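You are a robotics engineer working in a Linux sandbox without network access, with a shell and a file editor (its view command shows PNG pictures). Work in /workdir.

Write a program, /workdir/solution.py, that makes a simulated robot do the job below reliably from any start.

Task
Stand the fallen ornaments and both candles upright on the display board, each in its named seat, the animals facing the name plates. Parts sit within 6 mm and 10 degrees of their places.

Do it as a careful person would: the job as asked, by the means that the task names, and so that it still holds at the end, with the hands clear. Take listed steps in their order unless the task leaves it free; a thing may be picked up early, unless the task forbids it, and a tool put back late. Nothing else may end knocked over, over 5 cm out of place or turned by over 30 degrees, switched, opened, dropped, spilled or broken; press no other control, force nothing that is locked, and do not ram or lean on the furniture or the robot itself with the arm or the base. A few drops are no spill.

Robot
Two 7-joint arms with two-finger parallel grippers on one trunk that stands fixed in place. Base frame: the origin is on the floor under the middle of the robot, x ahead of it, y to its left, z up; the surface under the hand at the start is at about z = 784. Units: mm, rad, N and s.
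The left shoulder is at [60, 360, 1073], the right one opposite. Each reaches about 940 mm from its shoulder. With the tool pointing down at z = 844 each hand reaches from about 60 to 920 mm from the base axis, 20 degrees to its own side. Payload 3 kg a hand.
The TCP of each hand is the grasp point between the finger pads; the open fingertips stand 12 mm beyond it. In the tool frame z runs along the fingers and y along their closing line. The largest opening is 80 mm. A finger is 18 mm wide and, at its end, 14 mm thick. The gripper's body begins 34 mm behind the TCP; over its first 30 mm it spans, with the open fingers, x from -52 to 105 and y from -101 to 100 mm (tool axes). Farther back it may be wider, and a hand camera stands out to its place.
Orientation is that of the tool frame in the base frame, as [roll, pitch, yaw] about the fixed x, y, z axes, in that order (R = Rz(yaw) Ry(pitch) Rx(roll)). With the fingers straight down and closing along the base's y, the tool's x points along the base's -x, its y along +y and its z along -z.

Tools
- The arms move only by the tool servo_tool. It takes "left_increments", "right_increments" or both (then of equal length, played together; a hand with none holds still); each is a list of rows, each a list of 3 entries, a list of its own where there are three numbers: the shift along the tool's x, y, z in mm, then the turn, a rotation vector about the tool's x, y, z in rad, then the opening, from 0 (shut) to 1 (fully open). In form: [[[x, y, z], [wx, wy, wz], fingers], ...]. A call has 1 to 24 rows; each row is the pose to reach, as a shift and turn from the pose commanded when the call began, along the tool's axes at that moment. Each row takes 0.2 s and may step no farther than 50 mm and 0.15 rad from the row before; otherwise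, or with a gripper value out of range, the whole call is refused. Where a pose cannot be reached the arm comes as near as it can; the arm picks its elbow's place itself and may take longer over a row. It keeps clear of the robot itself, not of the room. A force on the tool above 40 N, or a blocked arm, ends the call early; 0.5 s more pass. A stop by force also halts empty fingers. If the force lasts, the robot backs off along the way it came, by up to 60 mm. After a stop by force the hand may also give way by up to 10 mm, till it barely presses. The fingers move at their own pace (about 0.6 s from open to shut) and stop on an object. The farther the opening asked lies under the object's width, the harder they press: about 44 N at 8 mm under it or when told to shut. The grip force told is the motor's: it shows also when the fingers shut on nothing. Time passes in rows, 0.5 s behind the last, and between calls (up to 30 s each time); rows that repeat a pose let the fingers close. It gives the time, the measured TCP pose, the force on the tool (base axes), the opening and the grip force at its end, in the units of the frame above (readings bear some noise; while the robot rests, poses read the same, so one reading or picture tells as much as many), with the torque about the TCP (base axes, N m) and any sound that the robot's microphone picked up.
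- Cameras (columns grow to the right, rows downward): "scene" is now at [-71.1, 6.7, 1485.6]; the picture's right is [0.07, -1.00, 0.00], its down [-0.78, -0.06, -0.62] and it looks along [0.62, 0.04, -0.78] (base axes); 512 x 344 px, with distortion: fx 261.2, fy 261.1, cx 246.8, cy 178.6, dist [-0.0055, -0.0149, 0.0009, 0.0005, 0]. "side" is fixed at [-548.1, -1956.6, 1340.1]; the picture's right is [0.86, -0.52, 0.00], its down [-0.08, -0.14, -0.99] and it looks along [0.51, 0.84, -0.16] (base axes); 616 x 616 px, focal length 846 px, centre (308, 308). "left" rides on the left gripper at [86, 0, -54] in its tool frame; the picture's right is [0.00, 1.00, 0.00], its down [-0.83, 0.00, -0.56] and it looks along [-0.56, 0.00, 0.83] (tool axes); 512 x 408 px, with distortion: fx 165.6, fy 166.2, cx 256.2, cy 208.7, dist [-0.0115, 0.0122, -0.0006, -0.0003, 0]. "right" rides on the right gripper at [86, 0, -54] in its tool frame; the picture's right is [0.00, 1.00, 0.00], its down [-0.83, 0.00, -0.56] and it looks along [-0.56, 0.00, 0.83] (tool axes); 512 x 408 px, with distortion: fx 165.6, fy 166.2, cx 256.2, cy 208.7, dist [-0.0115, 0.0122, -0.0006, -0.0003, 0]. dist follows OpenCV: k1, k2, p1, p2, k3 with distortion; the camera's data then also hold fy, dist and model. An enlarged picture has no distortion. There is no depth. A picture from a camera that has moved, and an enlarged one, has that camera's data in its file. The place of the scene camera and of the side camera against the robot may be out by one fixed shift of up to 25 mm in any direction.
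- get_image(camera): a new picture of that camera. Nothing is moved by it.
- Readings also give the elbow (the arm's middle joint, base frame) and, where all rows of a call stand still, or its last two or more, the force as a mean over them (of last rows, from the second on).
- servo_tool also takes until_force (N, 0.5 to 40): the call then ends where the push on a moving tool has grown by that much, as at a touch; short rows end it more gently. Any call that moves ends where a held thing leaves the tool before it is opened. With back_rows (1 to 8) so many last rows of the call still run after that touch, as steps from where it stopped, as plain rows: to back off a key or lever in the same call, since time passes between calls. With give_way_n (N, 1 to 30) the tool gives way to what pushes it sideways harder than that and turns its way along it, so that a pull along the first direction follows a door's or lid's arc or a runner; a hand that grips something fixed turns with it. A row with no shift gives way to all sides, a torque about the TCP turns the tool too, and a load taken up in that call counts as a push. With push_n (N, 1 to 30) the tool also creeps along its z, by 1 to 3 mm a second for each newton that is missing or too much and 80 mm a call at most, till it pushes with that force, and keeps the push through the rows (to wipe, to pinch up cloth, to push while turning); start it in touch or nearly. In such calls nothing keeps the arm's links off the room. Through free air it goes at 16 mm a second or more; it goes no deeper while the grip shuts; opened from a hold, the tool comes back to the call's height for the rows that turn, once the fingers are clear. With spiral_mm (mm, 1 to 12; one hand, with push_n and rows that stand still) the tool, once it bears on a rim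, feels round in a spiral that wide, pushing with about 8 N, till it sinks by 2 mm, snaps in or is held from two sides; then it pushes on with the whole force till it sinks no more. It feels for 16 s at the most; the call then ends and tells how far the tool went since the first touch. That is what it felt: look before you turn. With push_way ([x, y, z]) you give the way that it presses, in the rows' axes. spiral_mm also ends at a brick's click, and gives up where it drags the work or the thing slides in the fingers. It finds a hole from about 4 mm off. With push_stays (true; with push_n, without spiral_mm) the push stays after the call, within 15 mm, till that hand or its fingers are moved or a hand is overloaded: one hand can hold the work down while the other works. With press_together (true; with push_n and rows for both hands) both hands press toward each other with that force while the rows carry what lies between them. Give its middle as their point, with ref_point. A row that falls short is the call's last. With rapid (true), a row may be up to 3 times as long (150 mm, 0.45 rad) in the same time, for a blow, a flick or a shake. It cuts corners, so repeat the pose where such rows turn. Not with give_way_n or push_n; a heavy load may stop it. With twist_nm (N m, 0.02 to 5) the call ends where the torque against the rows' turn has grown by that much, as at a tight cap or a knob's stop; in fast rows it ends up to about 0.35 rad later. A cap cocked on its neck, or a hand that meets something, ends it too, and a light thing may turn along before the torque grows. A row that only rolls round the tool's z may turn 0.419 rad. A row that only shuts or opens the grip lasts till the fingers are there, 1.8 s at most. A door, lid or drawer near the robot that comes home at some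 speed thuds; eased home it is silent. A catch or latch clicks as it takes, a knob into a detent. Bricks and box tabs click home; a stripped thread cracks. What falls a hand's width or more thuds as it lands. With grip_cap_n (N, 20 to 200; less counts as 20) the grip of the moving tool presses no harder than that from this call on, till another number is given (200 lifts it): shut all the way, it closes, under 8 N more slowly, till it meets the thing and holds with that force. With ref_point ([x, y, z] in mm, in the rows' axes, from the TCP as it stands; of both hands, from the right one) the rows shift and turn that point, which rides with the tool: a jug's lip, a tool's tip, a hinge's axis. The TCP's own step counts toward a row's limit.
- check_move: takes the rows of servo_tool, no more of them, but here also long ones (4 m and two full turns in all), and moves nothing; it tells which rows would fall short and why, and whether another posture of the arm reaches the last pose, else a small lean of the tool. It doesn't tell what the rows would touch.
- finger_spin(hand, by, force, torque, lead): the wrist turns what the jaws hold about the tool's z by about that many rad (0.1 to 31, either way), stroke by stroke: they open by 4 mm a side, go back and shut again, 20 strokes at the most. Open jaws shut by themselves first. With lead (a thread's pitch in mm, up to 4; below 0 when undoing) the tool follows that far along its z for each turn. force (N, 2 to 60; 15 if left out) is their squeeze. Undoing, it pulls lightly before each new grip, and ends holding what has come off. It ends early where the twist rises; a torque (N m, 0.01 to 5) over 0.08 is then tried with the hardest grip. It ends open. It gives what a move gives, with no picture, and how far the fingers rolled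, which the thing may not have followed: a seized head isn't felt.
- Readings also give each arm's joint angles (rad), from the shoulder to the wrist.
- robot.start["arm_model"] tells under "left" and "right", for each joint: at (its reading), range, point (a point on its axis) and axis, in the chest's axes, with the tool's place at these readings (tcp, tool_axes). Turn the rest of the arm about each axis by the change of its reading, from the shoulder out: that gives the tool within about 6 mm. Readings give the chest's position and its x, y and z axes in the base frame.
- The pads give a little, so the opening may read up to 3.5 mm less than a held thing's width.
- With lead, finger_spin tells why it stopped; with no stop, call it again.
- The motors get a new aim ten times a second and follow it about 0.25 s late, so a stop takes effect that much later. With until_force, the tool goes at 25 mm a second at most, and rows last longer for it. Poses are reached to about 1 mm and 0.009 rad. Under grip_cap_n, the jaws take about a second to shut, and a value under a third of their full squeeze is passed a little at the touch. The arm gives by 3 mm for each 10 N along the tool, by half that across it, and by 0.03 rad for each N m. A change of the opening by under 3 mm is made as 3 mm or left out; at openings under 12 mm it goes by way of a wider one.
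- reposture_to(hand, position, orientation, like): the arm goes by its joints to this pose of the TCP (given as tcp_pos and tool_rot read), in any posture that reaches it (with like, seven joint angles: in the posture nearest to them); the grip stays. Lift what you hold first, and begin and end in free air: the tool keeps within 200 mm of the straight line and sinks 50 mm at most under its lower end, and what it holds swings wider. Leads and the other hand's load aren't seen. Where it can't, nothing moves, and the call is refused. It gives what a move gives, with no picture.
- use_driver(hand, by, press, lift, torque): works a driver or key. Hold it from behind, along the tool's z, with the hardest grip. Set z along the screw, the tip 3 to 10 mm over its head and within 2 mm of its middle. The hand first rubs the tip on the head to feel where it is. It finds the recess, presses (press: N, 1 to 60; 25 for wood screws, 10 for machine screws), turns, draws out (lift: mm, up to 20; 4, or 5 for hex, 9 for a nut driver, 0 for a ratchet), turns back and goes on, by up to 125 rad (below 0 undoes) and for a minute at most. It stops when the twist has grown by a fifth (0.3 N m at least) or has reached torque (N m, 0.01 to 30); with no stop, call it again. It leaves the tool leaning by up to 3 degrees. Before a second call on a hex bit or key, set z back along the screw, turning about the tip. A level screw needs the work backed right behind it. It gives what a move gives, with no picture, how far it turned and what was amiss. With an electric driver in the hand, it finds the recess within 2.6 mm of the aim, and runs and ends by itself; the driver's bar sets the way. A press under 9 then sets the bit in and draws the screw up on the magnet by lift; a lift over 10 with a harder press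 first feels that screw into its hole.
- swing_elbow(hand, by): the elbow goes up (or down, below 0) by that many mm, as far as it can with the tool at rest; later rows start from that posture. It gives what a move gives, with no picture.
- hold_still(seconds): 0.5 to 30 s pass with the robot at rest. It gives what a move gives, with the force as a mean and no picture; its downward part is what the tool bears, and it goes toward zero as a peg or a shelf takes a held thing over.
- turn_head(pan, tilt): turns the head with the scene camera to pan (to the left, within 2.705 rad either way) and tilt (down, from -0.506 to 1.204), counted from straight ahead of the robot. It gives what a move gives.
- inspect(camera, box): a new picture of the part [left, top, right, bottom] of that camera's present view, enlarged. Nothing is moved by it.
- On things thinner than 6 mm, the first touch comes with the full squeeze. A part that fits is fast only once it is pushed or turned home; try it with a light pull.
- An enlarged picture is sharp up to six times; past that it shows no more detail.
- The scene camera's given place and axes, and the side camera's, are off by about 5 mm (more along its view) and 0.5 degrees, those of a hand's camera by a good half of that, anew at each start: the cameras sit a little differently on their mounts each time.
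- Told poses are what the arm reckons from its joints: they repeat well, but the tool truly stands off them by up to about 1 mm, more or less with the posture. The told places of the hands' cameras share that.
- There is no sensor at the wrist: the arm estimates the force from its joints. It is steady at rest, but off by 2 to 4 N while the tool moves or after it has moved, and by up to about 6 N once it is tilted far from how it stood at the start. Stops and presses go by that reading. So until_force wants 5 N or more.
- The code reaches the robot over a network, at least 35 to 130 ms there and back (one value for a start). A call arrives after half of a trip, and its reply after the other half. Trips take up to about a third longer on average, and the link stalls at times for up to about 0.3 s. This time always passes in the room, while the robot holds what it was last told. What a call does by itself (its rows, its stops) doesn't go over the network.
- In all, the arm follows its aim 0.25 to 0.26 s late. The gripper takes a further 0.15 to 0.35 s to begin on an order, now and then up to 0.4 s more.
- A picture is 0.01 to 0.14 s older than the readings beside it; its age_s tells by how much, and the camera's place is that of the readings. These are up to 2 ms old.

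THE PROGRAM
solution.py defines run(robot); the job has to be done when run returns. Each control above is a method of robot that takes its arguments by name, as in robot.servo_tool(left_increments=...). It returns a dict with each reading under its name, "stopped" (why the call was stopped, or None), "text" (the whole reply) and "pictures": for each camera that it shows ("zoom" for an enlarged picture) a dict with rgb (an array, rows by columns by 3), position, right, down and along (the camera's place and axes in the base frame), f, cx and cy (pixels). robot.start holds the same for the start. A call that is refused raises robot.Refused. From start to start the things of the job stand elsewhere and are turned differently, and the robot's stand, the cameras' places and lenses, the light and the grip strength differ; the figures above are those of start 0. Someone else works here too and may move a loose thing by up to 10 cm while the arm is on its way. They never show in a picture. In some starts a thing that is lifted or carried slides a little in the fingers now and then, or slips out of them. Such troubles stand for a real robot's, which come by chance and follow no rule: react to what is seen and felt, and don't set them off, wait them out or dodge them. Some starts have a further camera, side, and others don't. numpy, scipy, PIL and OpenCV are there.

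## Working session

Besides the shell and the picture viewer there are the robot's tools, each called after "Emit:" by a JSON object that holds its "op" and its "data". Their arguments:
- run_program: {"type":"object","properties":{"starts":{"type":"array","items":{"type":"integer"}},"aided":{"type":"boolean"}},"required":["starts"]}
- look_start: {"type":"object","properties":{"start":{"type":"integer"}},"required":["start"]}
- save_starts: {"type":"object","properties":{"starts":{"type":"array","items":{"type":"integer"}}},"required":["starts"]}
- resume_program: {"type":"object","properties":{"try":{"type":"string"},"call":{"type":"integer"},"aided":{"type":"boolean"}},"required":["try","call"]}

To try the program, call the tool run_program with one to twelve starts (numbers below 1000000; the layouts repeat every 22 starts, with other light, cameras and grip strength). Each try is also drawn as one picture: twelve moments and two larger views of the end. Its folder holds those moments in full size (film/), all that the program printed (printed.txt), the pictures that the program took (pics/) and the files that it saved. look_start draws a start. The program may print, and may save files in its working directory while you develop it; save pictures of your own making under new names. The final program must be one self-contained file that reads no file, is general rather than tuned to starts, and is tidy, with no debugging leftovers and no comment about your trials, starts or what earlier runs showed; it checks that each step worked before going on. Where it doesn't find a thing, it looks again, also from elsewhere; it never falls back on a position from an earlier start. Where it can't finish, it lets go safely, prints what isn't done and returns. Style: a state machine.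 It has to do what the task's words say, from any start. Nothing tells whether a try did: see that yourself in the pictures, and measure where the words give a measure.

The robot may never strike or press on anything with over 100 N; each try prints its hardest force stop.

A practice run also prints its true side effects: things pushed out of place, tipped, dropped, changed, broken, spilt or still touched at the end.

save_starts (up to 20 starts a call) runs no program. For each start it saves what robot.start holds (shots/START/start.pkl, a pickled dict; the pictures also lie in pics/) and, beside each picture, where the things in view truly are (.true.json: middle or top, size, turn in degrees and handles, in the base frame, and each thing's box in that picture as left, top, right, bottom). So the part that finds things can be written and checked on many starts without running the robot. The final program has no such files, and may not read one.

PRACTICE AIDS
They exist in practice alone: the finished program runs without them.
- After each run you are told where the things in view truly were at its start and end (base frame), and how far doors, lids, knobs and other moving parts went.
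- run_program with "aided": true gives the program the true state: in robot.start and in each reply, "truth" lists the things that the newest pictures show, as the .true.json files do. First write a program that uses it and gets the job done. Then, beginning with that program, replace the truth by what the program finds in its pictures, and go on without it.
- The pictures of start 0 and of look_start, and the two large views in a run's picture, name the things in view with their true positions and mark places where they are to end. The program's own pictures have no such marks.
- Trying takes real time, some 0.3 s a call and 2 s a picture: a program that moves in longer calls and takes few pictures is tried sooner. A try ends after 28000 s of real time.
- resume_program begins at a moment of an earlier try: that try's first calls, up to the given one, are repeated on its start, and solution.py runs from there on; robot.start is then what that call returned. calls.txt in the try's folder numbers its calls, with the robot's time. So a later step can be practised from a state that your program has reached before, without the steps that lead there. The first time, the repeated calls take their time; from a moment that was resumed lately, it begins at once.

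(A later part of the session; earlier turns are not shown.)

View /workdir/viz/m.png

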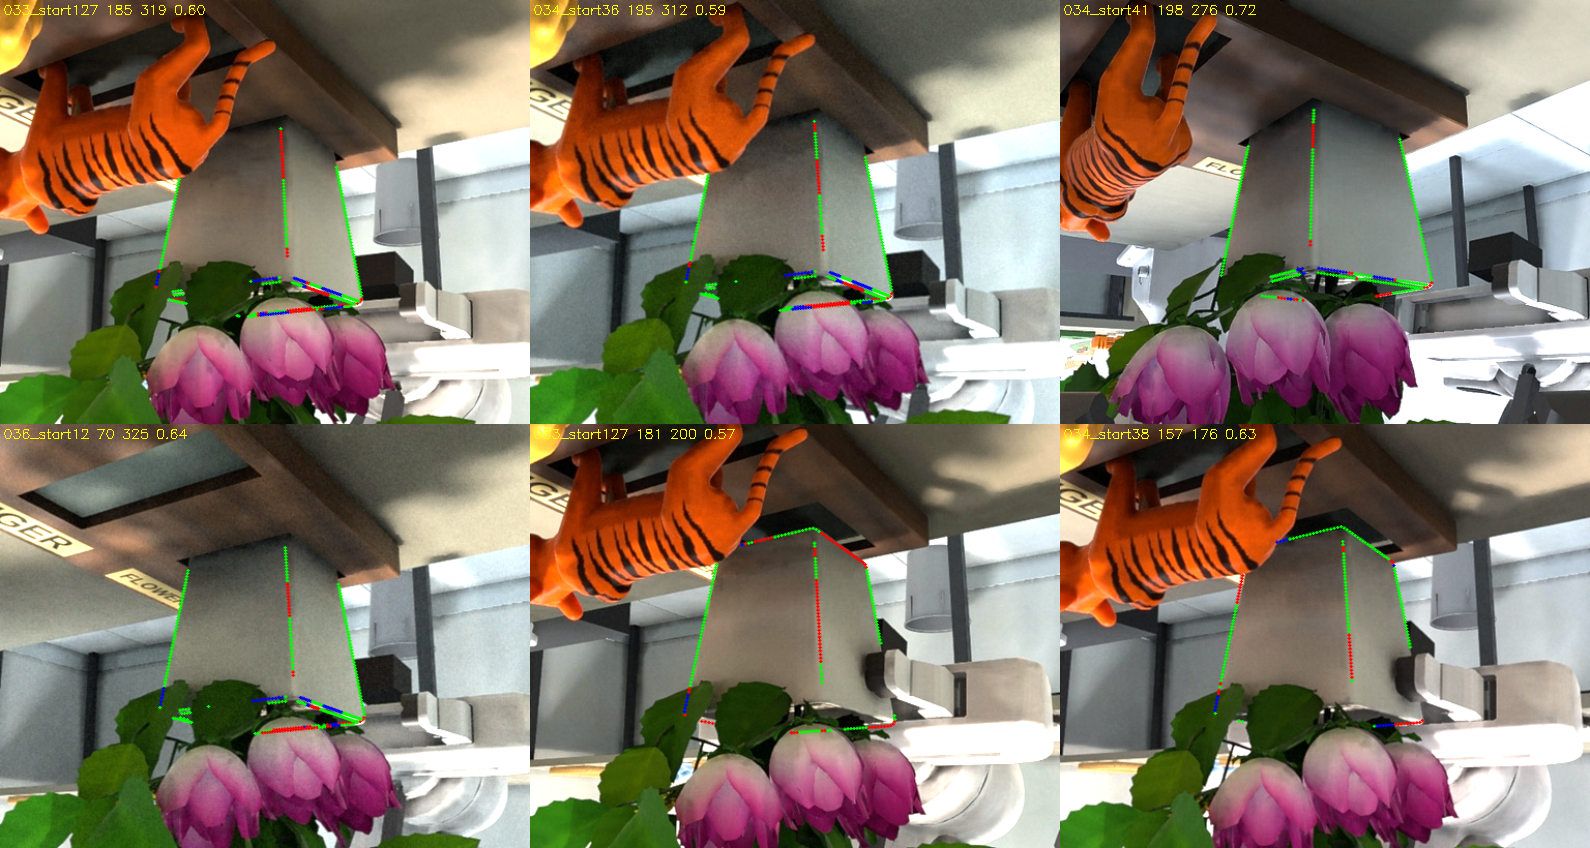

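```bash
cd /workdir; PYTHONPATH=tools python3 - <<'EOF'
from sub import *
f='src/50_camera.py'
sub(f,'''    @functools.cached_property
    def greyness(self):''','''    @functools.cached_property
    def plant(self):
        return self.tint("leaf") + self.tint("blossom")

    @functools.cached_property
    def greyness(self):''')
f='src/54_finder.py'
sub(f,'''        plant = sum(view.sample(view.tint(colour), (points - normals)[None])[0] for colour in ("leaf", "blossom"))
''','''        plant = view.sample(view.plant, (points - normals)[None])[0]
''')
sub(f,'view.sample(view.tint(shape.sign), leaves[None])','view.sample(view.plant, leaves[None])')
sub(f,'view.sample(view.tint("leaf") + view.tint("blossom"), plane)','view.sample(view.plant, plane)')
sub(f,'How green the picture is where the foliage should be;','How much plant the picture has where the foliage should be;')
EOF
(tools/run.sh /tmp/seatpot.py 0 > /tmp/sp0.txt 2>&1 & tools/run.sh /tmp/seatpot.py 1 > /tmp/sp1.txt 2>&1; wait); sort /tmp/sp[01].txt | tr '|' '\n' | grep "seat True" | awk '{print $NF}' | sort | tr '\n' ' '; grep -c "True/False\|False/True\|TROUBLE" /tmp/sp[01].txt;  tools/run.sh dev/potrest.py > /tmp/pr_new.txt 2>&1; awk '{k=$3" "($4=="scene"?"scene":"hand"); n[k]++; if($6>8)a[k]++; e[k]+=($6<15?$6:15); s[k]+=$7; if($7<.5)l[k]++; if($8>12){m[k]++; w[k]+=$9; if($9>.5)x[k]++}} END{for(k in n)print k,n[k],">8mm",a[k]+0,"err",e[k]/n[k],"score",s[k]/n[k],"low",l[k]+0,"| wrong",m[k]+0,"score",(m[k]?w[k]/m[k]:0),">.5:",x[k]+0}' /tmp/pr_new.txt | sort; grep search /tmp/pr_new.txt | awk '$2>30 && $5<100'
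```

```text
0.42 0.45 0.45 0.45 0.45 0.46 0.46 0.46 0.46 0.46 0.47 0.48 0.48 0.48 0.48 0.50 0.50 0.50 0.50 0.51 0.51 0.51 0.52 0.53 0.53 0.54 0.54 0.54 0.54 0.55 0.55 0.55 0.58 0.59 0.60 0.60 0.61 0.68 /tmp/sp0.txt:0
/tmp/sp1.txt:1
close hand 30 >8mm 0 err 2.42333 score 0.834333 low 0 | wrong 30 score 0.399 >.5: 1
search hand 5 >8mm 5 err 15 score 0.274 low 4 | wrong 0 score 0 >.5: 0
search scene 27 >8mm 6 err 7.35926 score 0.706667 low 5 | wrong 0 score 0 >.5: 0
wide scene 41 >8mm 0 err 2.98293 score 0.815122 low 0 | wrong 41 score 0.399024 >.5: 6
032_start22 168 search scene 7.2 15.5 0.83
032_start23 195 search right 52.5 74.0 0.62
032_start26 220 search scene 76.9 69.8 0.12
032_start27 197 search scene 69.6 329.0 0.12
032_start27 327 search scene 1.8 349.9 0.11
032_start27 357 search scene 1.2 3.5 0.65
032_start28 184 search scene 9.8 6.0 0.89
036_start1 32 search scene 3.3 5.7 0.89
```

```bash
cd /workdir; tools/build.sh dev/record.py dev/trace.py; python3 -m pyflakes solution.py 2>&1 | head; wc -l solution.py; rm -rf /tmp/src_bak_037; cp -r src /tmp/src_bak_037
```

```text
2760 /workdir/solution.py
python3.13: No module named pyflakes
2760 solution.py
```

Emit:
{"op": "run_program", "data": {"starts": [44,45,46,47,48,49,50,51,52,53,54,55], "aided": true}}

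```text
start 44: the program ran to its end; ended at 1065 s after 690 calls; force stops 0; side effects: none; picture: runs/037_start44/film.png
truly, at the start (base frame, mm): room spray bottle middle [678.0, 117.0, 806.0], turned -84.0 degrees; toy panda middle [678.0, 1.0, 807.0], turned -1.0 degrees; toy rhino middle [680.0, -116.0, 809.0], turned -170.0 degrees; gold candle middle [834.0, 128.0, 809.0], turned -79.0 degrees; gold candle middle [795.0, -38.0, 815.0], turned -87.0 degrees; toy lion middle [674.0, 228.0, 803.0], turned 7.0 degrees; toy tiger middle [858.0, -136.0, 801.0], turned 158.0 degrees; artificial flower pot middle [763.0, -325.0, 877.0], turned -104.0 degrees; lighter trigger middle [472.0, 793.0, 794.0], slid to -0.0 (shut 0.0, open 7.0); gas lighter middle [475.0, 762.0, 794.0], turned -90.0 degrees; candle snuffer middle [537.0, 608.0, 802.0], turned -88.0 degrees; display board middle [518.0, -35.0, 792.0], turned -90.0 degrees; sponge middle [615.0, 760.0, 800.0]; top desk drawer middle [389.0, 716.0, 647.0], slid to 0.0 (shut 0.0, open 360.0); refill can middle [670.0, 650.0, 854.0], turned -80.0 degrees
truly, at the end (base frame, mm): room spray bottle middle [529.0, 255.0, 849.0], turned -180.0 degrees; toy panda middle [514.0, 171.0, 823.0], turned 180.0 degrees; toy rhino middle [515.0, 88.0, 823.0], turned 180.0 degrees; gold candle middle [529.0, 6.0, 826.0], turned 35.0 degrees; gold candle middle [530.0, -77.0, 826.0], turned 83.0 degrees; toy lion middle [523.0, -157.0, 826.0], turned 180.0 degrees; toy tiger middle [521.0, -237.0, 825.0], turned -180.0 degrees; artificial flower pot middle [487.0, -283.0, 958.0], turned -180.0 degrees; candle snuffer middle [537.0, 608.0, 802.0], turned -88.0 degrees
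truly, parts that move: lighter trigger slides from 0 (shut) to 7 (open) mm: -0 at the start, -0 to -0 on the way, -0 at the end; top desk drawer slides from 0 (shut) to 360 (open) mm: 0 at the start, 0 to 0 on the way, 0 at the end; air freshener lid turns from 0 (shut) to 92 (open) degrees: -0 at the start, -0 to -0 on the way, -0 at the end; spray button slides from 0 (shut) to 2 (open) mm: -0 at the start, -0 to -0 on the way, -0 at the end; socket switch turns from -6 (shut) to 6 (open) degrees: -6 at the start, -6 to -6 on the way, -6 at the end; small spray bottle trigger turns from 0 (shut) to 20 (open) degrees: -0 at the start, -0 to -0 on the way, -0 at the end; air freshener lid catch slides from 0 (shut) to 4 (open) mm: -0 at the start, -0 to -0 on the way, -0 at the end
the panda stands in its seat
the rhino stands in its seat
the lion stands in its seat
the spray stands in its seat
pick: the candle is not where it was
the candle stands in its seat
the tiger stands in its seat
the candle stands in its seat
the pot stands in its seat
All things stand in their seats.

start 45: the program ran to its end; ended at 1003 s after 626 calls; force stops 0; side effects: none; picture: runs/037_start45/film.png
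truly, at the start (base frame, mm): room spray bottle middle [673.0, 214.0, 806.0], turned -86.0 degrees; toy panda middle [670.0, 99.0, 807.0], turned -3.0 degrees; toy rhino middle [668.0, -19.0, 809.0], turned -172.0 degrees; gold candle middle [840.0, 207.0, 809.0], turned -89.0 degrees; gold candle middle [813.0, 97.0, 815.0], turned -61.0 degrees; toy lion middle [673.0, 326.0, 803.0], turned 5.0 degrees; toy tiger middle [852.0, -15.0, 801.0], turned 171.0 degrees; artificial flower pot middle [763.0, -225.0, 877.0], turned -104.0 degrees; display board middle [518.0, 65.0, 792.0], turned -90.0 degrees; candle snuffer middle [537.0, 708.0, 802.0], turned -88.0 degrees; gas lighter middle [475.0, 862.0, 794.0], turned -90.0 degrees
truly, at the end (base frame, mm): room spray bottle middle [529.0, 354.0, 849.0], turned 0.0 degrees; toy panda middle [514.0, 272.0, 823.0], turned 180.0 degrees; toy rhino middle [516.0, 189.0, 823.0], turned 180.0 degrees; gold candle middle [528.0, 24.0, 826.0], turned -55.0 degrees; gold candle middle [529.0, 106.0, 826.0], turned 0.0 degrees; toy lion middle [522.0, -59.0, 826.0], turned 179.0 degrees; toy tiger middle [521.0, -135.0, 825.0], turned -180.0 degrees; artificial flower pot middle [488.0, -182.0, 958.0], turned 180.0 degrees
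truly, parts that move: air freshener lid turns from 0 (shut) to 92 (open) degrees: -0 at the start, -0 to -0 on the way, -0 at the end; air freshener lid catch slides from 0 (shut) to 4 (open) mm: -0 at the start, -0 to -0 on the way, -0 at the end; spray button slides from 0 (shut) to 2 (open) mm: -0 at the start, -0 to -0 on the way, -0 at the end; socket switch turns from -6 (shut) to 6 (open) degrees: -6 at the start, -6 to -6 on the way, -6 at the end; small spray bottle trigger turns from 0 (shut) to 20 (open) degrees: -0 at the start, -0 to -0 on the way, -0 at the end; air freshener switch slides from 0 (shut) to 14 (open) mm: 0 at the start, 0 to 0 on the way, 0 at the end
the panda stands in its seat
the lion stands in its seat
the spray stands in its seat
the candle stands in its seat
the candle stands in its seat
the rhino stands in its seat
the tiger stands in its seat
the pot stands in its seat
All things stand in their seats.

start 46: the program ran to its end; ended at 1074 s after 687 calls; force stops 0; side effects: none; picture: runs/037_start46/film.png
truly, at the start (base frame, mm): room spray bottle middle [681.0, 213.0, 806.0], turned -84.0 degrees; toy panda middle [680.0, 98.0, 807.0], turned -1.0 degrees; toy rhino middle [681.0, -19.0, 809.0], turned -171.0 degrees; gold candle middle [822.0, 230.0, 809.0], turned -84.0 degrees; gold candle middle [816.0, 81.0, 815.0], turned -113.0 degrees; toy lion middle [678.0, 325.0, 803.0], turned 6.0 degrees; toy tiger middle [851.0, -22.0, 801.0], turned 164.0 degrees; artificial flower pot middle [763.0, -225.0, 877.0], turned -104.0 degrees; lighter trigger middle [472.0, 893.0, 794.0], slid to -0.0 (shut 0.0, open 7.0); display board middle [518.0, 65.0, 792.0], turned -90.0 degrees; candle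 snuffer middle [537.0, 709.0, 802.0], turned -88.0 degrees; gas lighter middle [475.0, 863.0, 794.0], turned -90.0 degrees; top desk drawer middle [389.0, 816.0, 647.0], slid to 0.0 (shut 0.0, open 360.0); flat tray middle [680.0, 152.0, 788.0], turned -89.0 degrees
truly, at the end (base frame, mm): room spray bottle middle [530.0, 355.0, 849.0], turned 0.0 degrees; toy panda middle [516.0, 271.0, 823.0], turned 180.0 degrees; toy rhino middle [514.0, 188.0, 823.0], turned 180.0 degrees; gold candle middle [529.0, 24.0, 826.0], turned -117.0 degrees; gold candle middle [529.0, 107.0, 826.0], turned -113.0 degrees; toy lion middle [522.0, -58.0, 826.0], turned 180.0 degrees; toy tiger middle [521.0, -133.0, 825.0], turned 180.0 degrees; artificial flower pot middle [490.0, -182.0, 958.0], turned 179.0 degrees
truly, parts that move: lighter trigger slides from 0 (shut) to 7 (open) mm: -0 at the start, -0 to -0 on the way, -0 at the end; top desk drawer slides from 0 (shut) to 360 (open) mm: 0 at the start, 0 to 0 on the way, 0 at the end; air freshener lid turns from 0 (shut) to 92 (open) degrees: -0 at the start, -0 to -0 on the way, -0 at the end; air freshener lid catch slides from 0 (shut) to 4 (open) mm: -0 at the start, -0 to -0 on the way, -0 at the end; spray button slides from 0 (shut) to 2 (open) mm: -0 at the start, -0 to -0 on the way, -0 at the end; air freshener switch slides from 0 (shut) to 14 (open) mm: 0 at the start, 0 to 0 on the way, 0 at the end; socket switch turns from -6 (shut) to 6 (open) degrees: -6 at the start, -6 to -6 on the way, -6 at the end
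the panda stands in its seat
the lion stands in its seat
the spray stands in its seat
the candle stands in its seat
the candle stands in its seat
the rhino stands in its seat
the tiger stands in its seat
the pot stands in its seat
All things stand in their seats.

start 47: the program ran to its end; ended at 903 s after 578 calls; force stops 0; side effects: none; picture: runs/037_start47/film.png
truly, at the start (base frame, mm): room spray bottle middle [679.0, 190.0, 806.0], turned -85.0 degrees; toy panda middle [677.0, 75.0, 807.0], turned -2.0 degrees; toy rhino middle [677.0, -43.0, 809.0], turned -171.0 degrees; gold candle middle [833.0, 207.0, 809.0], turned -86.0 degrees; gold candle middle [809.0, 63.0, 815.0], turned -107.0 degrees; toy lion middle [677.0, 302.0, 803.0], turned 6.0 degrees; toy tiger middle [852.0, -47.0, 801.0], turned 165.0 degrees; artificial flower pot middle [763.0, -225.0, 877.0], turned -104.0 degrees; lighter trigger middle [472.0, 893.0, 794.0], slid to -0.0 (shut 0.0, open 7.0); candle snuffer middle [537.0, 708.0, 802.0], turned -88.0 degrees; gas lighter middle [475.0, 862.0, 794.0], turned -90.0 degrees; display board middle [518.0, 65.0, 792.0], turned -90.0 degrees; top desk drawer middle [389.0, 816.0, 647.0], slid to 0.0 (shut 0.0, open 360.0); flat tray middle [677.0, 129.0, 788.0], turned -90.0 degrees
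truly, at the end (base frame, mm): room spray bottle middle [528.0, 354.0, 849.0], turned 0.0 degrees; toy panda middle [515.0, 271.0, 823.0], turned -180.0 degrees; toy rhino middle [516.0, 189.0, 823.0], turned 180.0 degrees; gold candle middle [528.0, 23.0, 826.0], turned 65.0 degrees; gold candle middle [528.0, 108.0, 826.0], turned -117.0 degrees; toy lion middle [522.0, -58.0, 826.0], turned 179.0 degrees; toy tiger middle [522.0, -135.0, 825.0], turned -180.0 degrees; artificial flower pot middle [489.0, -181.0, 958.0], turned 180.0 degrees
truly, parts that move: lighter trigger slides from 0 (shut) to 7 (open) mm: -0 at the start, -0 to -0 on the way, -0 at the end; top desk drawer slides from 0 (shut) to 360 (open) mm: 0 at the start, 0 to 0 on the way, 0 at the end; air freshener lid turns from 0 (shut) to 92 (open) degrees: -0 at the start, -0 to -0 on the way, -0 at the end; air freshener lid catch slides from 0 (shut) to 4 (open) mm: -0 at the start, -0 to -0 on the way, -0 at the end; spray button slides from 0 (shut) to 2 (open) mm: -0 at the start, -0 to -0 on the way, -0 at the end; socket switch turns from -6 (shut) to 6 (open) degrees: -6 at the start, -6 to -6 on the way, -6 at the end; air freshener switch slides from 0 (shut) to 14 (open) mm: 0 at the start, 0 to 0 on the way, 0 at the end
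the panda stands in its seat
the rhino stands in its seat
the lion stands in its seat
the spray stands in its seat
the candle stands in its seat
the tiger stands in its seat
the candle stands in its seat
the pot stands in its seat
All things stand in their seats.

start 48: the program ran to its end; ended at 991 s after 632 calls; force stops 1, the hardest at 40 N; side effects: none; picture: runs/037_start48/film.png
truly, at the start (base frame, mm): room spray bottle middle [675.0, 187.0, 806.0], turned -84.0 degrees; toy panda middle [675.0, 72.0, 807.0], turned -1.0 degrees; toy rhino middle [677.0, -45.0, 809.0], turned -170.0 degrees; gold candle middle [823.0, 206.0, 809.0], turned -110.0 degrees; gold candle middle [830.0, 116.0, 815.0], turned -69.0 degrees; toy lion middle [671.0, 299.0, 803.0], turned 7.0 degrees; toy tiger middle [862.0, -24.0, 801.0], turned 156.0 degrees; artificial flower pot middle [763.0, -225.0, 877.0], turned -104.0 degrees; lighter trigger middle [472.0, 893.0, 794.0], slid to -0.0 (shut 0.0, open 7.0); candle snuffer middle [537.0, 708.0, 802.0], turned -88.0 degrees; gas lighter middle [475.0, 862.0, 794.0], turned -90.0 degrees; display board middle [518.0, 65.0, 792.0], turned -90.0 degrees
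truly, at the end (base frame, mm): room spray bottle middle [530.0, 354.0, 849.0], turned 0.0 degrees; toy panda middle [515.0, 272.0, 823.0], turned 180.0 degrees; toy rhino middle [516.0, 189.0, 823.0], turned 180.0 degrees; gold candle middle [529.0, 24.0, 826.0], turned -144.0 degrees; gold candle middle [529.0, 105.0, 826.0], turned -80.0 degrees; toy lion middle [521.0, -57.0, 826.0], turned -180.0 degrees; toy tiger middle [521.0, -136.0, 825.0], turned 180.0 degrees; artificial flower pot middle [488.0, -182.0, 958.0], turned 179.0 degrees
truly, parts that move: lighter trigger slides from 0 (shut) to 7 (open) mm: -0 at the start, -0 to -0 on the way, -0 at the end; small spray bottle trigger turns from 0 (shut) to 20 (open) degrees: -0 at the start, -0 to -0 on the way, -0 at the end; air freshener lid turns from 0 (shut) to 92 (open) degrees: -0 at the start, -0 to -0 on the way, -0 at the end; socket switch turns from -6 (shut) to 6 (open) degrees: -6 at the start, -6 to -6 on the way, -6 at the end; air freshener lid catch slides from 0 (shut) to 4 (open) mm: -0 at the start, -0 to -0 on the way, -0 at the end
the panda stands in its seat
the lion stands in its seat
the spray stands in its seat
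the candle stands in its seat
the candle stands in its seat
the rhino stands in its seat
the tiger stands in its seat
the pot stands in its seat
All things stand in their seats.

start 49: the program ran to its end; ended at 1090 s after 689 calls; force stops 0; side effects: none; picture: runs/037_start49/film.png
truly, at the start (base frame, mm): room spray bottle middle [677.0, 185.0, 806.0], turned -84.0 degrees; toy panda middle [677.0, 70.0, 807.0], turned -1.0 degrees; toy rhino middle [678.0, -48.0, 809.0], turned -171.0 degrees; gold candle middle [841.0, 238.0, 809.0], turned -116.0 degrees; gold candle middle [798.0, 65.0, 815.0], turned -94.0 degrees; toy lion middle [674.0, 297.0, 803.0], turned 6.0 degrees; toy tiger middle [869.0, -29.0, 801.0], turned 165.0 degrees; artificial flower pot middle [763.0, -225.0, 877.0], turned -104.0 degrees; display board middle [518.0, 65.0, 792.0], turned -90.0 degrees; candle snuffer middle [537.0, 708.0, 802.0], turned -88.0 degrees; gas lighter middle [475.0, 862.0, 794.0], turned -90.0 degrees
truly, at the end (base frame, mm): room spray bottle middle [530.0, 354.0, 849.0], turned 0.0 degrees; toy panda middle [515.0, 271.0, 823.0], turned -180.0 degrees; toy rhino middle [517.0, 189.0, 823.0], turned 180.0 degrees; gold candle middle [530.0, 23.0, 826.0], turned 9.0 degrees; gold candle middle [529.0, 106.0, 826.0], turned -94.0 degrees; toy lion middle [522.0, -58.0, 826.0], turned 180.0 degrees; toy tiger middle [520.0, -134.0, 825.0], turned 180.0 degrees; artificial flower pot middle [489.0, -181.0, 958.0], turned 179.0 degrees
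truly, parts that move: lighter trigger slides from 0 (shut) to 7 (open) mm: -0 at the start, -0 to -0 on the way, -0 at the end; small spray bottle trigger turns from 0 (shut) to 20 (open) degrees: -0 at the start, -0 to -0 on the way, -0 at the end; air freshener lid turns from 0 (shut) to 92 (open) degrees: -0 at the start, -0 to -0 on the way, -0 at the end; socket switch turns from -6 (shut) to 6 (open) degrees: -6 at the start, -6 to -6 on the way, -6 at the end; air freshener lid catch slides from 0 (shut) to 4 (open) mm: -0 at the start, -0 to -0 on the way, -0 at the end
the panda stands in its seat
the lion stands in its seat
the spray stands in its seat
the candle stands in its seat
the candle stands in its seat
the rhino stands in its seat
the tiger stands in its seat
the pot stands in its seat
All things stand in their seats.

start 50: the program ran to its end; ended at 1964 s after 1204 calls; force stops 0; side effects: none; picture: runs/037_start50/film.png
truly, at the start (base frame, mm): room spray bottle middle [674.0, 191.0, 806.0], turned -85.0 degrees; toy panda middle [672.0, 75.0, 807.0], turned -2.0 degrees; toy rhino middle [671.0, -42.0, 809.0], turned -172.0 degrees; gold candle middle [824.0, 162.0, 809.0], turned -88.0 degrees; gold candle middle [812.0, 79.0, 815.0], turned -53.0 degrees; toy lion middle [672.0, 302.0, 803.0], turned 6.0 degrees; toy tiger middle [855.0, -24.0, 801.0], turned 174.0 degrees; artificial flower pot middle [763.0, -225.0, 877.0], turned -104.0 degrees; lighter trigger middle [472.0, 893.0, 794.0], slid to -0.0 (shut 0.0, open 7.0); candle snuffer middle [537.0, 708.0, 802.0], turned -88.0 degrees; gas lighter middle [475.0, 862.0, 794.0], turned -90.0 degrees; display board middle [518.0, 65.0, 792.0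], turned -90.0 degrees
truly, at the end (base frame, mm): room spray bottle middle [529.0, 353.0, 849.0], turned -91.0 degrees; toy panda middle [514.0, 271.0, 823.0], turned 180.0 degrees; toy rhino middle [516.0, 188.0, 823.0], turned 180.0 degrees; gold candle middle [528.0, 23.0, 826.0], turned -86.0 degrees; gold candle middle [529.0, 106.0, 826.0], turned -63.0 degrees; toy lion middle [522.0, -59.0, 826.0], turned -180.0 degrees; toy tiger middle [521.0, -136.0, 825.0], turned -180.0 degrees; artificial flower pot middle [489.0, -182.0, 958.0], turned 180.0 degrees
truly, parts that move: lighter trigger slides from 0 (shut) to 7 (open) mm: -0 at the start, -0 to -0 on the way, -0 at the end; air freshener lid catch slides from 0 (shut) to 4 (open) mm: -0 at the start, -0 to -0 on the way, -0 at the end; air freshener lid turns from 0 (shut) to 92 (open) degrees: -0 at the start, -0 to -0 on the way, -0 at the end; spray button slides from 0 (shut) to 2 (open) mm: -0 at the start, -0 to -0 on the way, -0 at the end; socket switch turns from -6 (shut) to 6 (open) degrees: -6 at the start, -6 to -6 on the way, -6 at the end; small spray bottle trigger turns from 0 (shut) to 20 (open) degrees: -0 at the start, -0 to -0 on the way, -0 at the end
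lift: the panda slipped out of the right hand
pass_on: the lion slipped out of the left hand
the lion stands in its seat
the spray stands in its seat
the candle stands in its seat
the candle stands in its seat
the rhino stands in its seat
the tiger stands in its seat
place: the panda slipped out of the right hand
the panda stands in its seat
the spray stands in its seat
the pot stands in its seat
All things stand in their seats.

start 51: the program ran to its end; ended at 896 s after 565 calls; force stops 0; side effects: none; picture: runs/037_start51/film.png
truly, at the start (base frame, mm): room spray bottle middle [678.0, 211.0, 806.0], turned -84.0 degrees; toy panda middle [678.0, 95.0, 807.0], turned -1.0 degrees; toy rhino middle [680.0, -22.0, 809.0], turned -170.0 degrees; gold candle middle [812.0, 201.0, 809.0], turned -95.0 degrees; gold candle middle [821.0, 89.0, 815.0], turned -62.0 degrees; toy lion middle [674.0, 322.0, 803.0], turned 7.0 degrees; toy tiger middle [855.0, -26.0, 801.0], turned 148.0 degrees; artificial flower pot middle [763.0, -225.0, 877.0], turned -104.0 degrees; display board middle [518.0, 65.0, 792.0], turned -90.0 degrees; lighter trigger middle [472.0, 893.0, 794.0], slid to -0.0 (shut 0.0, open 7.0); candle snuffer middle [537.0, 708.0, 802.0], turned -88.0 degrees; gas lighter middle [475.0, 862.0, 794.0], turned -90.0 degrees
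truly, at the end (base frame, mm): room spray bottle middle [530.0, 354.0, 849.0], turned 0.0 degrees; toy panda middle [516.0, 272.0, 823.0], turned -180.0 degrees; toy rhino middle [516.0, 189.0, 823.0], turned 180.0 degrees; gold candle middle [528.0, 23.0, 826.0], turned 34.0 degrees; gold candle middle [528.0, 106.0, 826.0], turned -92.0 degrees; toy lion middle [522.0, -58.0, 826.0], turned 179.0 degrees; toy tiger middle [521.0, -135.0, 825.0], turned -180.0 degrees; artificial flower pot middle [488.0, -183.0, 958.0], turned 180.0 degrees
truly, parts that move: lighter trigger slides from 0 (shut) to 7 (open) mm: -0 at the start, -0 to -0 on the way, -0 at the end; air freshener lid turns from 0 (shut) to 92 (open) degrees: -0 at the start, -0 to -0 on the way, -0 at the end; air freshener lid catch slides from 0 (shut) to 4 (open) mm: -0 at the start, -0 to -0 on the way, -0 at the end; spray button slides from 0 (shut) to 2 (open) mm: -0 at the start, -0 to -0 on the way, -0 at the end; socket switch turns from -6 (shut) to 6 (open) degrees: -6 at the start, -6 to -6 on the way, -6 at the end; small spray bottle trigger turns from 0 (shut) to 20 (open) degrees: -0 at the start, -0 to -0 on the way, -0 at the end; air freshener press arm slides from 0 (shut) to 4 (open) mm: -0 at the start, -0 to -0 on the way, -0 at the end
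the panda stands in its seat
the rhino stands in its seat
the lion stands in its seat
the spray stands in its seat
the candle stands in its seat
the candle stands in its seat
the tiger stands in its seat
the pot stands in its seat
All things stand in their seats.

start 52: the program ran to its end; ended at 1023 s after 621 calls; force stops 0; side effects: none; picture: runs/037_start52/film.png
truly, at the start (base frame, mm): room spray bottle middle [673.0, 205.0, 806.0], turned -86.0 degrees; toy panda middle [670.0, 90.0, 807.0], turned -3.0 degrees; toy rhino middle [668.0, -28.0, 809.0], turned -172.0 degrees; gold candle middle [800.0, 203.0, 809.0], turned -98.0 degrees; gold candle middle [798.0, 73.0, 815.0], turned -65.0 degrees; toy lion middle [672.0, 317.0, 803.0], turned 5.0 degrees; toy tiger middle [870.0, -36.0, 801.0], turned 157.0 degrees; artificial flower pot middle [763.0, -225.0, 877.0], turned -104.0 degrees; lighter trigger middle [472.0, 893.0, 794.0], slid to -0.0 (shut 0.0, open 7.0); display board middle [518.0, 65.0, 792.0], turned -90.0 degrees; candle snuffer middle [537.0, 708.0, 802.0], turned -88.0 degrees; gas lighter middle [475.0, 862.0, 794.0], turned -90.0 degrees
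truly, at the end (base frame, mm): room spray bottle middle [529.0, 354.0, 849.0], turned 0.0 degrees; toy panda middle [514.0, 271.0, 823.0], turned 180.0 degrees; toy rhino middle [517.0, 188.0, 823.0], turned 180.0 degrees; gold candle middle [529.0, 24.0, 826.0], turned -55.0 degrees; gold candle middle [529.0, 106.0, 826.0], turned -75.0 degrees; toy lion middle [521.0, -58.0, 826.0], turned 179.0 degrees; toy tiger middle [521.0, -133.0, 825.0], turned 180.0 degrees; artificial flower pot middle [488.0, -182.0, 958.0], turned 180.0 degrees
truly, parts that move: lighter trigger slides from 0 (shut) to 7 (open) mm: -0 at the start, -0 to -0 on the way, -0 at the end; air freshener lid turns from 0 (shut) to 92 (open) degrees: -0 at the start, -0 to -0 on the way, -0 at the end; socket switch turns from -6 (shut) to 6 (open) degrees: -6 at the start, -6 to -6 on the way, -6 at the end
the panda stands in its seat
the rhino stands in its seat
the lion stands in its seat
the spray stands in its seat
the candle stands in its seat
the candle stands in its seat
the tiger stands in its seat
the pot stands in its seat
All things stand in their seats.

start 53: the program ran to its end; ended at 997 s after 662 calls; force stops 0; side effects: none; picture: runs/037_start53/film.png
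truly, at the start (base frame, mm): room spray bottle middle [674.0, 191.0, 806.0], turned -85.0 degrees; toy panda middle [672.0, 75.0, 807.0], turned -2.0 degrees; toy rhino middle [671.0, -42.0, 809.0], turned -172.0 degrees; gold candle middle [816.0, 171.0, 809.0], turned -53.0 degrees; gold candle middle [815.0, 79.0, 815.0], turned -92.0 degrees; toy lion middle [672.0, 302.0, 803.0], turned 6.0 degrees; toy tiger middle [851.0, -45.0, 801.0], turned 159.0 degrees; artificial flower pot middle [763.0, -225.0, 877.0], turned -104.0 degrees; display board middle [518.0, 65.0, 792.0], turned -90.0 degrees; lighter trigger middle [472.0, 893.0, 794.0], slid to -0.0 (shut 0.0, open 7.0); flat tray middle [672.0, 130.0, 788.0], turned -90.0 degrees; candle snuffer middle [537.0, 708.0, 802.0], turned -88.0 degrees; gas lighter middle [475.0, 862.0, 794.0], turned -90.0 degrees; top desk drawer middle [389.0, 816.0, 647.0], slid to 0.0 (shut 0.0, open 360.0); socket switch middle [941.0, 53.0, 854.0], turned to -6.0 degrees (shut -6.0, open 6.0)
truly, at the end (base frame, mm): room spray bottle middle [529.0, 354.0, 849.0], turned 0.0 degrees; toy panda middle [515.0, 271.0, 823.0], turned 180.0 degrees; toy rhino middle [516.0, 188.0, 823.0], turned -180.0 degrees; gold candle middle [530.0, 23.0, 826.0], turned -166.0 degrees; gold candle middle [529.0, 106.0, 826.0], turned -142.0 degrees; toy lion middle [523.0, -58.0, 826.0], turned -180.0 degrees; toy tiger middle [521.0, -135.0, 825.0], turned -180.0 degrees; artificial flower pot middle [489.0, -182.0, 958.0], turned 179.0 degrees
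truly, parts that move: lighter trigger slides from 0 (shut) to 7 (open) mm: -0 at the start, -0 to -0 on the way, -0 at the end; top desk drawer slides from 0 (shut) to 360 (open) mm: 0 at the start, 0 to 0 on the way, 0 at the end; socket switch turns from -6 (shut) to 6 (open) degrees: -6 at the start, -6 to -6 on the way, -6 at the end; air freshener lid turns from 0 (shut) to 92 (open) degrees: -0 at the start, -0 to -0 on the way, -0 at the end; air freshener lid catch slides from 0 (shut) to 4 (open) mm: -0 at the start, -0 to -0 on the way, -0 at the end; spray button slides from 0 (shut) to 2 (open) mm: -0 at the start, -0 to -0 on the way, -0 at the end
the panda stands in its seat
the rhino stands in its seat
the lion stands in its seat
pick: the spray is not where it was
the spray stands in its seat
verify: the candle does not stand in its seat
solution.py:2494: UserWarning: Gimbal lock detected. Setting third angle to zero since it is not possible to uniquely determine all angles.
  state = state()
the candle stands in its seat
the candle stands in its seat
the tiger stands in its seat
the pot stands in its seat
All things stand in their seats.

start 54: the program ran to its end; ended at 1118 s after 691 calls; force stops 0; side effects: none; picture: runs/037_start54/film.png
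truly, at the start (base frame, mm): room spray bottle middle [674.0, 212.0, 806.0], turned -86.0 degrees; toy panda middle [670.0, 97.0, 807.0], turned -3.0 degrees; toy rhino middle [668.0, -20.0, 809.0], turned -172.0 degrees; gold candle middle [834.0, 201.0, 809.0], turned -110.0 degrees; gold candle middle [820.0, 112.0, 815.0], turned -51.0 degrees; toy lion middle [673.0, 324.0, 803.0], turned 5.0 degrees; toy tiger middle [863.0, -28.0, 801.0], turned 175.0 degrees; artificial flower pot middle [763.0, -225.0, 877.0], turned -104.0 degrees; lighter trigger middle [472.0, 893.0, 794.0], slid to -0.0 (shut 0.0, open 7.0); display board middle [518.0, 65.0, 792.0], turned -90.0 degrees; candle snuffer middle [537.0, 708.0, 802.0], turned -88.0 degrees; gas lighter middle [475.0, 862.0, 794.0], turned -90.0 degrees; top desk drawer middle [389.0, 816.0, 647.0], slid to 0.0 (shut 0.0, open 360.0)
truly, at the end (base frame, mm): room spray bottle middle [529.0, 353.0, 849.0], turned 0.0 degrees; toy panda middle [516.0, 272.0, 823.0], turned 180.0 degrees; toy rhino middle [516.0, 189.0, 823.0], turned -180.0 degrees; gold candle middle [529.0, 23.0, 826.0], turned -54.0 degrees; gold candle middle [529.0, 106.0, 826.0], turned 8.0 degrees; toy lion middle [522.0, -57.0, 826.0], turned 180.0 degrees; toy tiger middle [520.0, -134.0, 825.0], turned 180.0 degrees; artificial flower pot middle [489.0, -183.0, 958.0], turned 179.0 degrees
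truly, parts that move: lighter trigger slides from 0 (shut) to 7 (open) mm: -0 at the start, -0 to -0 on the way, -0 at the end; top desk drawer slides from 0 (shut) to 360 (open) mm: 0 at the start, 0 to 0 on the way, 0 at the end; air freshener lid turns from 0 (shut) to 92 (open) degrees: -0 at the start, -0 to -0 on the way, -0 at the end; socket switch turns from -6 (shut) to 6 (open) degrees: -6 at the start, -6 to -6 on the way, -6 at the end
the panda stands in its seat
the lion stands in its seat
the spray stands in its seat
the candle stands in its seat
the candle stands in its seat
the rhino stands in its seat
the tiger stands in its seat
the pot stands in its seat
All things stand in their seats.

start 55: the program ran to its end; ended at 951 s after 621 calls; force stops 0; side effects: none; picture: runs/037_start55/film.png
truly, at the start (base frame, mm): room spray bottle middle [674.0, 191.0, 806.0], turned -85.0 degrees; toy panda middle [672.0, 75.0, 807.0], turned -2.0 degrees; toy rhino middle [671.0, -42.0, 809.0], turned -172.0 degrees; gold candle middle [802.0, 240.0, 809.0], turned -54.0 degrees; gold candle middle [813.0, 67.0, 815.0], turned -100.0 degrees; toy lion middle [672.0, 302.0, 803.0], turned 6.0 degrees; toy tiger middle [860.0, -46.0, 801.0], turned 169.0 degrees; artificial flower pot middle [763.0, -225.0, 877.0], turned -104.0 degrees; lighter trigger middle [472.0, 893.0, 794.0], slid to -0.0 (shut 0.0, open 7.0); display board middle [518.0, 65.0, 792.0], turned -90.0 degrees; candle snuffer middle [537.0, 708.0, 802.0], turned -88.0 degrees; gas lighter middle [475.0, 862.0, 794.0], turned -90.0 degrees; flat tray middle [672.0, 130.0, 788.0], turned -90.0 degrees
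truly, at the end (base frame, mm): room spray bottle middle [530.0, 354.0, 849.0], turned 0.0 degrees; toy panda middle [516.0, 271.0, 823.0], turned 180.0 degrees; toy rhino middle [516.0, 188.0, 823.0], turned -180.0 degrees; gold candle middle [529.0, 23.0, 826.0], turned 6.0 degrees; gold candle middle [528.0, 106.0, 826.0], turned -100.0 degrees; toy lion middle [522.0, -58.0, 826.0], turned 179.0 degrees; toy tiger middle [521.0, -136.0, 825.0], turned -179.0 degrees; artificial flower pot middle [489.0, -182.0, 958.0], turned 180.0 degrees
truly, parts that move: lighter trigger slides from 0 (shut) to 7 (open) mm: -0 at the start, -0 to -0 on the way, -0 at the end; air freshener lid turns from 0 (shut) to 92 (open) degrees: -0 at the start, -0 to -0 on the way, -0 at the end; socket switch turns from -6 (shut) to 6 (open) degrees: -6 at the start, -6 to -6 on the way, -6 at the end; small spray bottle trigger turns from 0 (shut) to 20 (open) degrees: -0 at the start, -0 to -0 on the way, -0 at the end; air freshener lid catch slides from 0 (shut) to 4 (open) mm: -0 at the start, -0 to -0 on the way, -0 at the end; spray button slides from 0 (shut) to 2 (open) mm: -0 at the start, -0 to -0 on the way, -0 at the end
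the panda stands in its seat
the rhino stands in its seat
the lion stands in its seat
the spray stands in its seat
the candle stands in its seat
the candle stands in its seat
the tiger stands in its seat
the pot stands in its seat
All things stand in their seats.
```

```bash
cd /workdir; for k in 44 45 46 47 48 49 50 51 52 53 54 55; do echo "$k: $(grep 'sits True' runs/037_start$k/log.txt | sed 's/.*tilt \([0-9]*\/[0-9.]*\).*/\1/' | tr '\n' ' ') false: $(grep -c 'sits False' runs/037_start$k/log.txt) $(tail -1 runs/037_start$k/log.txt)"; done; grep -n "limit" runs/037_start48/log.txt | cut -c1-200; grep -n "TROUBLE\|SOUND\|WATCHSEAT\|HOPFAIL\|BOARD" runs/037_start*/log.txt | tr -s ' ' | cut -c1-170; cat runs/037_start*/log.txt | grep "load pot" | sed 's/.*tilt \([0-9]*\)\/\([0-9.]*\).*/\1 \2/' | awk '{d=$1-$2; if(d<0)d=-d; h[d]++} END{for(k in h)print k,h[k]}' | sort -n | tr '\n' ';'
```

```text
44: 2/2 1/0 3/2 1/0 0/1 0/0 1/1 0/0 1/0 0/0 0/1 0/0 1/1 0/0 1/0 0/0  false: 0 end 690 206 1064.7 1567.0563926696777 174.438638031
45: 2/3 1/0 3/0 0/0 1/1 0/0 2/0 0/0 0/1 0/0 1/0 0/0 1/0 0/0 1/0 0/0  false: 0 end 626 182 1003.3 1397.7361755371094 151.700708405
46: 1/0 0/0 1/0 0/0 2/1 0/0 0/1 0/0 0/1 0/0 3/2 0/0 0/2 0/0 1/0 0/0  false: 0 end 687 202 1073.7 1491.1693983078003 168.109192748
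47: 1/2 0/0 1/0 0/0 1/0 2/0 1/1 0/0 1/2 0/0 0/0 0/0 1/0 0/0 1/0 1/0  false: 0 end 578 171 903.0 1274.279951095581 137.957689158
48: 1/1 0/0 2/0 0/0 0/1 0/0 0/0 0/0 0/0 0/0 2/1 0/0 1/2 0/0 1/0 1/0  false: 0 end 632 191 990.9 1381.8703105449677 149.417901123
49: 2/3 1/0 1/0 0/0 1/1 0/0 1/1 0/0 0/1 0/0 1/0 0/0 1/1 0/0 1/0 1/0  false: 0 end 689 205 1089.9 1525.3377437591553 168.975161461
50: 3/0 0/0 0/1 0/0 0/1 0/0 1/1 0/0 1/0 0/0 1/1 0/0 3/3 1/0 0/1 0/0 1/0 1/0  false: 0 end 1204 365 1963.6 2543.6378865242004 339.223982771
51: 1/0 0/0 1/0 0/0 2/1 0/0 0/1 0/0 0/3 0/0 0/0 0/0 1/2 0/0 1/1 0/0  false: 0 end 565 169 896.1 1276.9815661907196 144.02707217
52: 2/3 0/0 1/1 0/0 0/1 0/0 1/1 0/0 0/0 0/0 0/0 0/0 0/2 0/0 1/0 0/0  false: 0 end 621 187 1023.1 1465.4537858963013 179.248891561
53: 2/3 0/0 3/2 0/0 2/0 0/0 0/1 0/0 2/171 1/0 0/0 0/0 0/0 2/3 0/0 0/0 0/0  false: 0 end 662 198 996.5 1449.1268463134766 171.795201054
54: 0/0 3/0 2/0 0/0 0/1 0/0 0/1 0/0 0/2 0/0 1/0 0/0 0/2 0/0 1/0 1/0  false: 0 end 691 211 1118.2 1611.2457056045532 190.594095615
55: 0/1 1/0 2/1 0/0 1/0 0/0 1/0 0/0 0/1 0/0 0/0 0/0 1/1 0/0 1/0 0/0  false: 0 end 621 182 950.8 1345.4024987220764 162.005029722
111:      stop 271 servo_tool left stopped in row 1 (left hand): the force on the tool passed its limit a [529.6 354.6 867.9] [ 1.1  0.3 -0.1]
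runs/037_start44/log.txt:158: TROUBLE the candle is not where it was
runs/037_start50/log.txt:15: TROUBLE the panda slipped out of the right hand
runs/037_start50/log.txt:33: HOPFAIL left [ 0.06 0.49 0.06 2.06 -0.16 0.61 -2.79] [ 0.19 0.36 0.02 2.09 -0. 0.98 -2.34] [ 0.15 0.37 0.06 2.09 -0.03 0.94 -2.36] 32.0 49.0 
runs/037_start50/log.txt:34: TROUBLE the lion slipped out of the left hand
runs/037_start50/log.txt:459: HOPFAIL right [ 1.18 0.71 0. 1.71 -0.14 0.59 0.61] [ 0.89 0.54 0.2 2. 0.55 0.38 -0.15] [0.96 0.57 0.16 1.96 0.35 0.38 0.04] 28.0 45.0 41.0 o
runs/037_start50/log.txt:460: TROUBLE the panda slipped out of the right hand
runs/037_start53/log.txt:111: TROUBLE the spray is not where it was
runs/037_start53/log.txt:198: TROUBLE the candle does not stand in its seat
0 42;1 29;2 5;3 1;4 1;5 1;8 1;
```

```bash
cd /workdir; tools/lg 037_start53 150 235 200
```

```text
 load spray [101, 102] [0.82 0.8 ] moved [-0.3 -0. 0.1 0. 1.5 -0. ] err[ 1.2 0.1 -0.8] tilt 1/0 yaw -0/-1.0 w 34.9 0.6s
 load spray [103, 104] [0.86 0.85] moved [-0. 0.1 0.2 0.1 0. 0. ] err[ 1.2 -0.1 -0.6] tilt 0/1 yaw -0/-1.0 w 34.9 0.5s
 lower 0.4 [ 0.3 -0.1 -0.3 0.2 0. 0. ] [0.0, -0.6, -0.1]
 load spray [105, 106] [0.61 0.77] moved [-1.2 0.2 0.5 0.1 0.2 -0. ] err[ 1.4 0. -1.4] tilt 0/1 yaw 0/0.0 w 34.9 0.4s
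 sits True [-0.1 -0.5 -0.7 0.2 0.2 0.2] err[ 1.4 0. -1.4] tilt 0/1 yaw 0/0.0
verify spray call 339 view 109 t 506 real 736
 locate spray [107, 108] [0.86 0.99] moved [1.54 1.1 ] err[ 1.2 -0.8 -0.1] tilt 0/0 yaw -1/0.0
 sits True [-0.2 -1.4 0.2 -0. 0. -0.9] err[ 1.1 -0.7 -0.5] tilt 0/0 yaw -1/0.0
survey spray call 339 view 109 t 506 real 739
 panda SEAT; rhino SEAT; lion SEAT; spray SEAT; candle [816. 170. 811.]; candle [817. 78. 817.]; tiger [853. -46. 802.]; pot [ 647. -207. 816.]
choose call 346 view 110 t 518 real 751
 locate candle [111, 110] [0.8 0.36] moved [ 8.81 172.27] err[-0.4 -1.2 -7.1] tilt 96/89 yaw -53/-53.0
 plan candle left pass cost 12.5 [816. 170. 805. 174. -0. 127.] at [ 0. -3. 31.] lean 90 w 58
pick candle call 351 view 112 t 526 real 767
 locate candle [112, 111, 110] [0.87 0.49 0.47] moved [6.42 5.13] err[ 3.7 -1.2 -2.2] tilt 99/89 yaw -49/-53.0
 grip off [ 0.1 -0.6 0.3 0.4 0.1 0.3] force [0.5, -1.4, 1.2]
 grip 55.8 58.1 25.2 [0.7, -1.0, -0.1]
lift candle call 358 view 113 t 542 real 782
route candle call 359 view 113 t 544 real 784
 plan candle left pass_on cost 3.1 [ 385. 7. 911. -140. 0. -180.] at [-0. -0. 47.] lean 40 w 50
pass_on candle call 359 view 113 t 544 real 786
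 load candle [113, 114] [0.13 0.39] moved [-0. 0. 0. -0. 0. 0.] err[ 5.8 -3.7 3.4] tilt 50/136 yaw 180/-4.0 w 54.7 2.2s
 grip off [ 0.1 -0.2 -0.4 0.3 0.1 -0. ] force [-3.0, -3.6, 1.6]
 grip 49.3 50.5 25.2 [-10.7, -3.7, 2.6]
route candle call 377 view 115 t 576 real 830
 plan candle right place cost 1.7 [ 529. 23. 840. -180. -40. 180.] None
place candle call 377 view 115 t 576 real 831
 watch (np.float64(4.1), array([-43., 249., 63.])) 0.3s
 load candle [116, 117] [0.49 0.16] moved [ 0.3 0.2 -1.2 0.1 1.7 0.1] err[ 1.3 0.1 11.6] tilt 1/173 yaw -90/85.0 w 49.0 2.1s
 load candle [118, 119] [0.53 0.5 ] moved [-4.8 0.2 0.1 -0.1 16.3 -0.1] err[ 1.5 0.2 11.4] tilt 16/171 yaw -90/84.0 w 49.0 2.2s
lift candle call 394 view 120 t 600 real 877
route candle call 396 view 120 t 603 real 883
 plan candle right place cost 0.8 [ 524. 22. 841. -180. -22. 180.] None
place candle call 396 view 120 t 603 real 883
 watch (np.float64(4.5), array([-38., 249., 62.])) 0.3s
 load candle [121, 122] [0.52 0.39] moved [-0.9 -0.3 0.2 -0.1 -2.1 -0. ] err[-1.4 -0.8 11.6] tilt 2/170 yaw -90/84.0 w 49.0 2.2s
 load candle [123, 124] [0.53 0.35] moved [-0.2 -0.7 0.4 -0.2 -4.6 -0.1] err[ 0.3 -0.6 11.7] tilt 4/172 yaw -90/85.0 w 49.0 2.1s
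 load candle [125, 126] [0.55 0.22] moved [ 0.5 -0.1 0. -0.4 -3.9 -0.2] err[ 1.6 -0.8 12.1] tilt 4/173 yaw -90/85.0 w 49.0 1.9s
 lower 4.1 [ 2. 0.4 -3.6 0.3 0.2 0.3] [-0.9, 0.0, -0.2]
 load candle [127, 128] [0.58 0.13] moved [-0.1 0.1 2. -0.3 -2.5 -0.1] err[ 2.5 -0.7 -1.6] tilt 2/171 yaw -90/86.0 w 49.7 2.3s
 sits True [-0.4 1.2 2.6 2.3 -0.1 -0.1] err[ 2.5 -0.7 -1.6] tilt 2/171 yaw -90/86.0
verify candle call 424 view 131 t 634 real 954
 locate candle [129, 130] [0.77 0.11] moved [13.3 12.42] err[ 3.1 -11.7 -5.7] tilt 13/172 yaw -90/86.0
 TROUBLE the candle does not stand in its seat
recover candle call 424 view 131 t 634 real 955
survey candle call 424 view 131 t 634 real 955
 panda SEAT; rhino SEAT; lion SEAT; spray SEAT; candle [528. 23. 830.]; candle [817. 78. 817.]; tiger [853. -46. 802.]; pot [ 647. -207. 816.]
choose call 431 view 134 t 645 real 967
 locate candle [135, 134] [0.84 0.68] moved [1.37 1.69] err[ 0.4 -0.3 1.3] tilt 173/172 yaw 10/86.0
 plan candle left pass cost 5.3 [529. 23. 830. 174. -4. 70.] at [ 0. 0. 32.] lean 180 w 50
pick candle call 436 view 136 t 653 real 978
 locate candle [136, 135, 134] [0.84 0.84 0.71] moved [0.29 0.14] err[ 0.5 -0.5 1.1] tilt 173/172 yaw 10/86.0
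 grip off [ 0.4 0.5 -0.3 -0.1 -0.1 0.1] force [0.1, -0.3, 0.5]
 grip 49.7 49.8 25.4 [0.6, 0.2, 0.5]
lift candle call 442 view 137 t 666 real 991
route candle call 443 view 137 t 668 real 994
 plan candle left pass_on cost 1.9 [385. 4. 915. 90. -90. 0.] at [ 0. 0. 40.] lean 0 w 50
pass_on candle call 443 view 137 t 668 real 995
 load candle [137, 138] [0.53 0.7 ] moved [-0.1 -1.1 0.4 0.1 0.2 0. ] err[ 1.2 1.2 -0.9] tilt 90/89 yaw 180/5.0 w 49.7 2.4s
 grip off [ 0.4 -0.2 0. 0.2 -0.1 -0. ] force [-2.5, -3.1, 1.1]
 grip 50.4 50.2 25.2 [-2.6, -3.2, 1.9]
route candle call 461 view 139 t 700 real 1039
 plan candle right place cost 0.3 [530. 23. 834. 180. -0. -60.] None
place candle call 461 view 139 t 700 real 1039
 watch (np.float64(4.6), array([194., 162., 70.])) 0.3s
 load candle [140, 141] [0.86 0.76] moved [ 0.4 0.7 -1.2 0.5 -0.1 0. ] err[-0.2 -0.2 -0.4] tilt 1/1 yaw -60/-166.0 w 50.4 0.6s
 load candle [142, 143] [0.81 0.81] moved [-0.1 0.1 -0.2 0.3 0.8 0. ] err[-0.6 -0.5 0.3] tilt 1/1 yaw -60/-166.0 w 50.4 0.5s
 lower 0.2 [ 0.2 0. -0.2 0.1 -0.1 -0. ] [-2.8, 0.4, -0.1]
 load candle [144, 145] [0.72 0.74] moved [-0.2 -0.2 0. 0.2 0.4 0. ] err[-0.2 -0. -0.1] tilt 1/0 yaw -60/-166.0 w 50.4 0.5s
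 sits True [ 0.2 0.4 0.1 0.3 -0.4 0. ] err[-0.2 -0. -0.1] tilt 1/0 yaw -60/-166.0
verify candle call 487 view 148 t 727 real 1074
 locate candle [146, 147] [0.82 0.72] moved [0.57 0.7 ] err[0.2 0.2 0.3] tilt 0/0 yaw -60/-166.0
 sits True [-0.1 0.6 0.2 -0.1 0.1 0. ] err[ 0.2 0.2 -0. ] tilt 0/0 yaw -60/-166.0
survey candle call 487 view 148 t 727 real 1077
 panda SEAT; rhino SEAT; lion SEAT; spray SEAT; candle SEAT; candle [817. 78. 817.]; tiger [853. -46. 802.]; pot [ 647. -207. 816.]
choose call 493 view 149 t 737 real 1086
 locate candle [150, 149] [0.59 0.23] moved [5.16 0.78] err[-0.5 -1.7 -2.6] tilt 1/0 yaw 20/-92.0
 locate candle [151, 150, 149] [0.78 0.45 0.48] moved [2.02 0.76] err[ 1.3 -1.5 -1.7] tilt 0/0 yaw 20/-92.0
 plan candle left seat cost 1.3 [ 816. 78. 822. -180. 10. -160.] at [ 0. 0. 40.] lean 10 w 50
```

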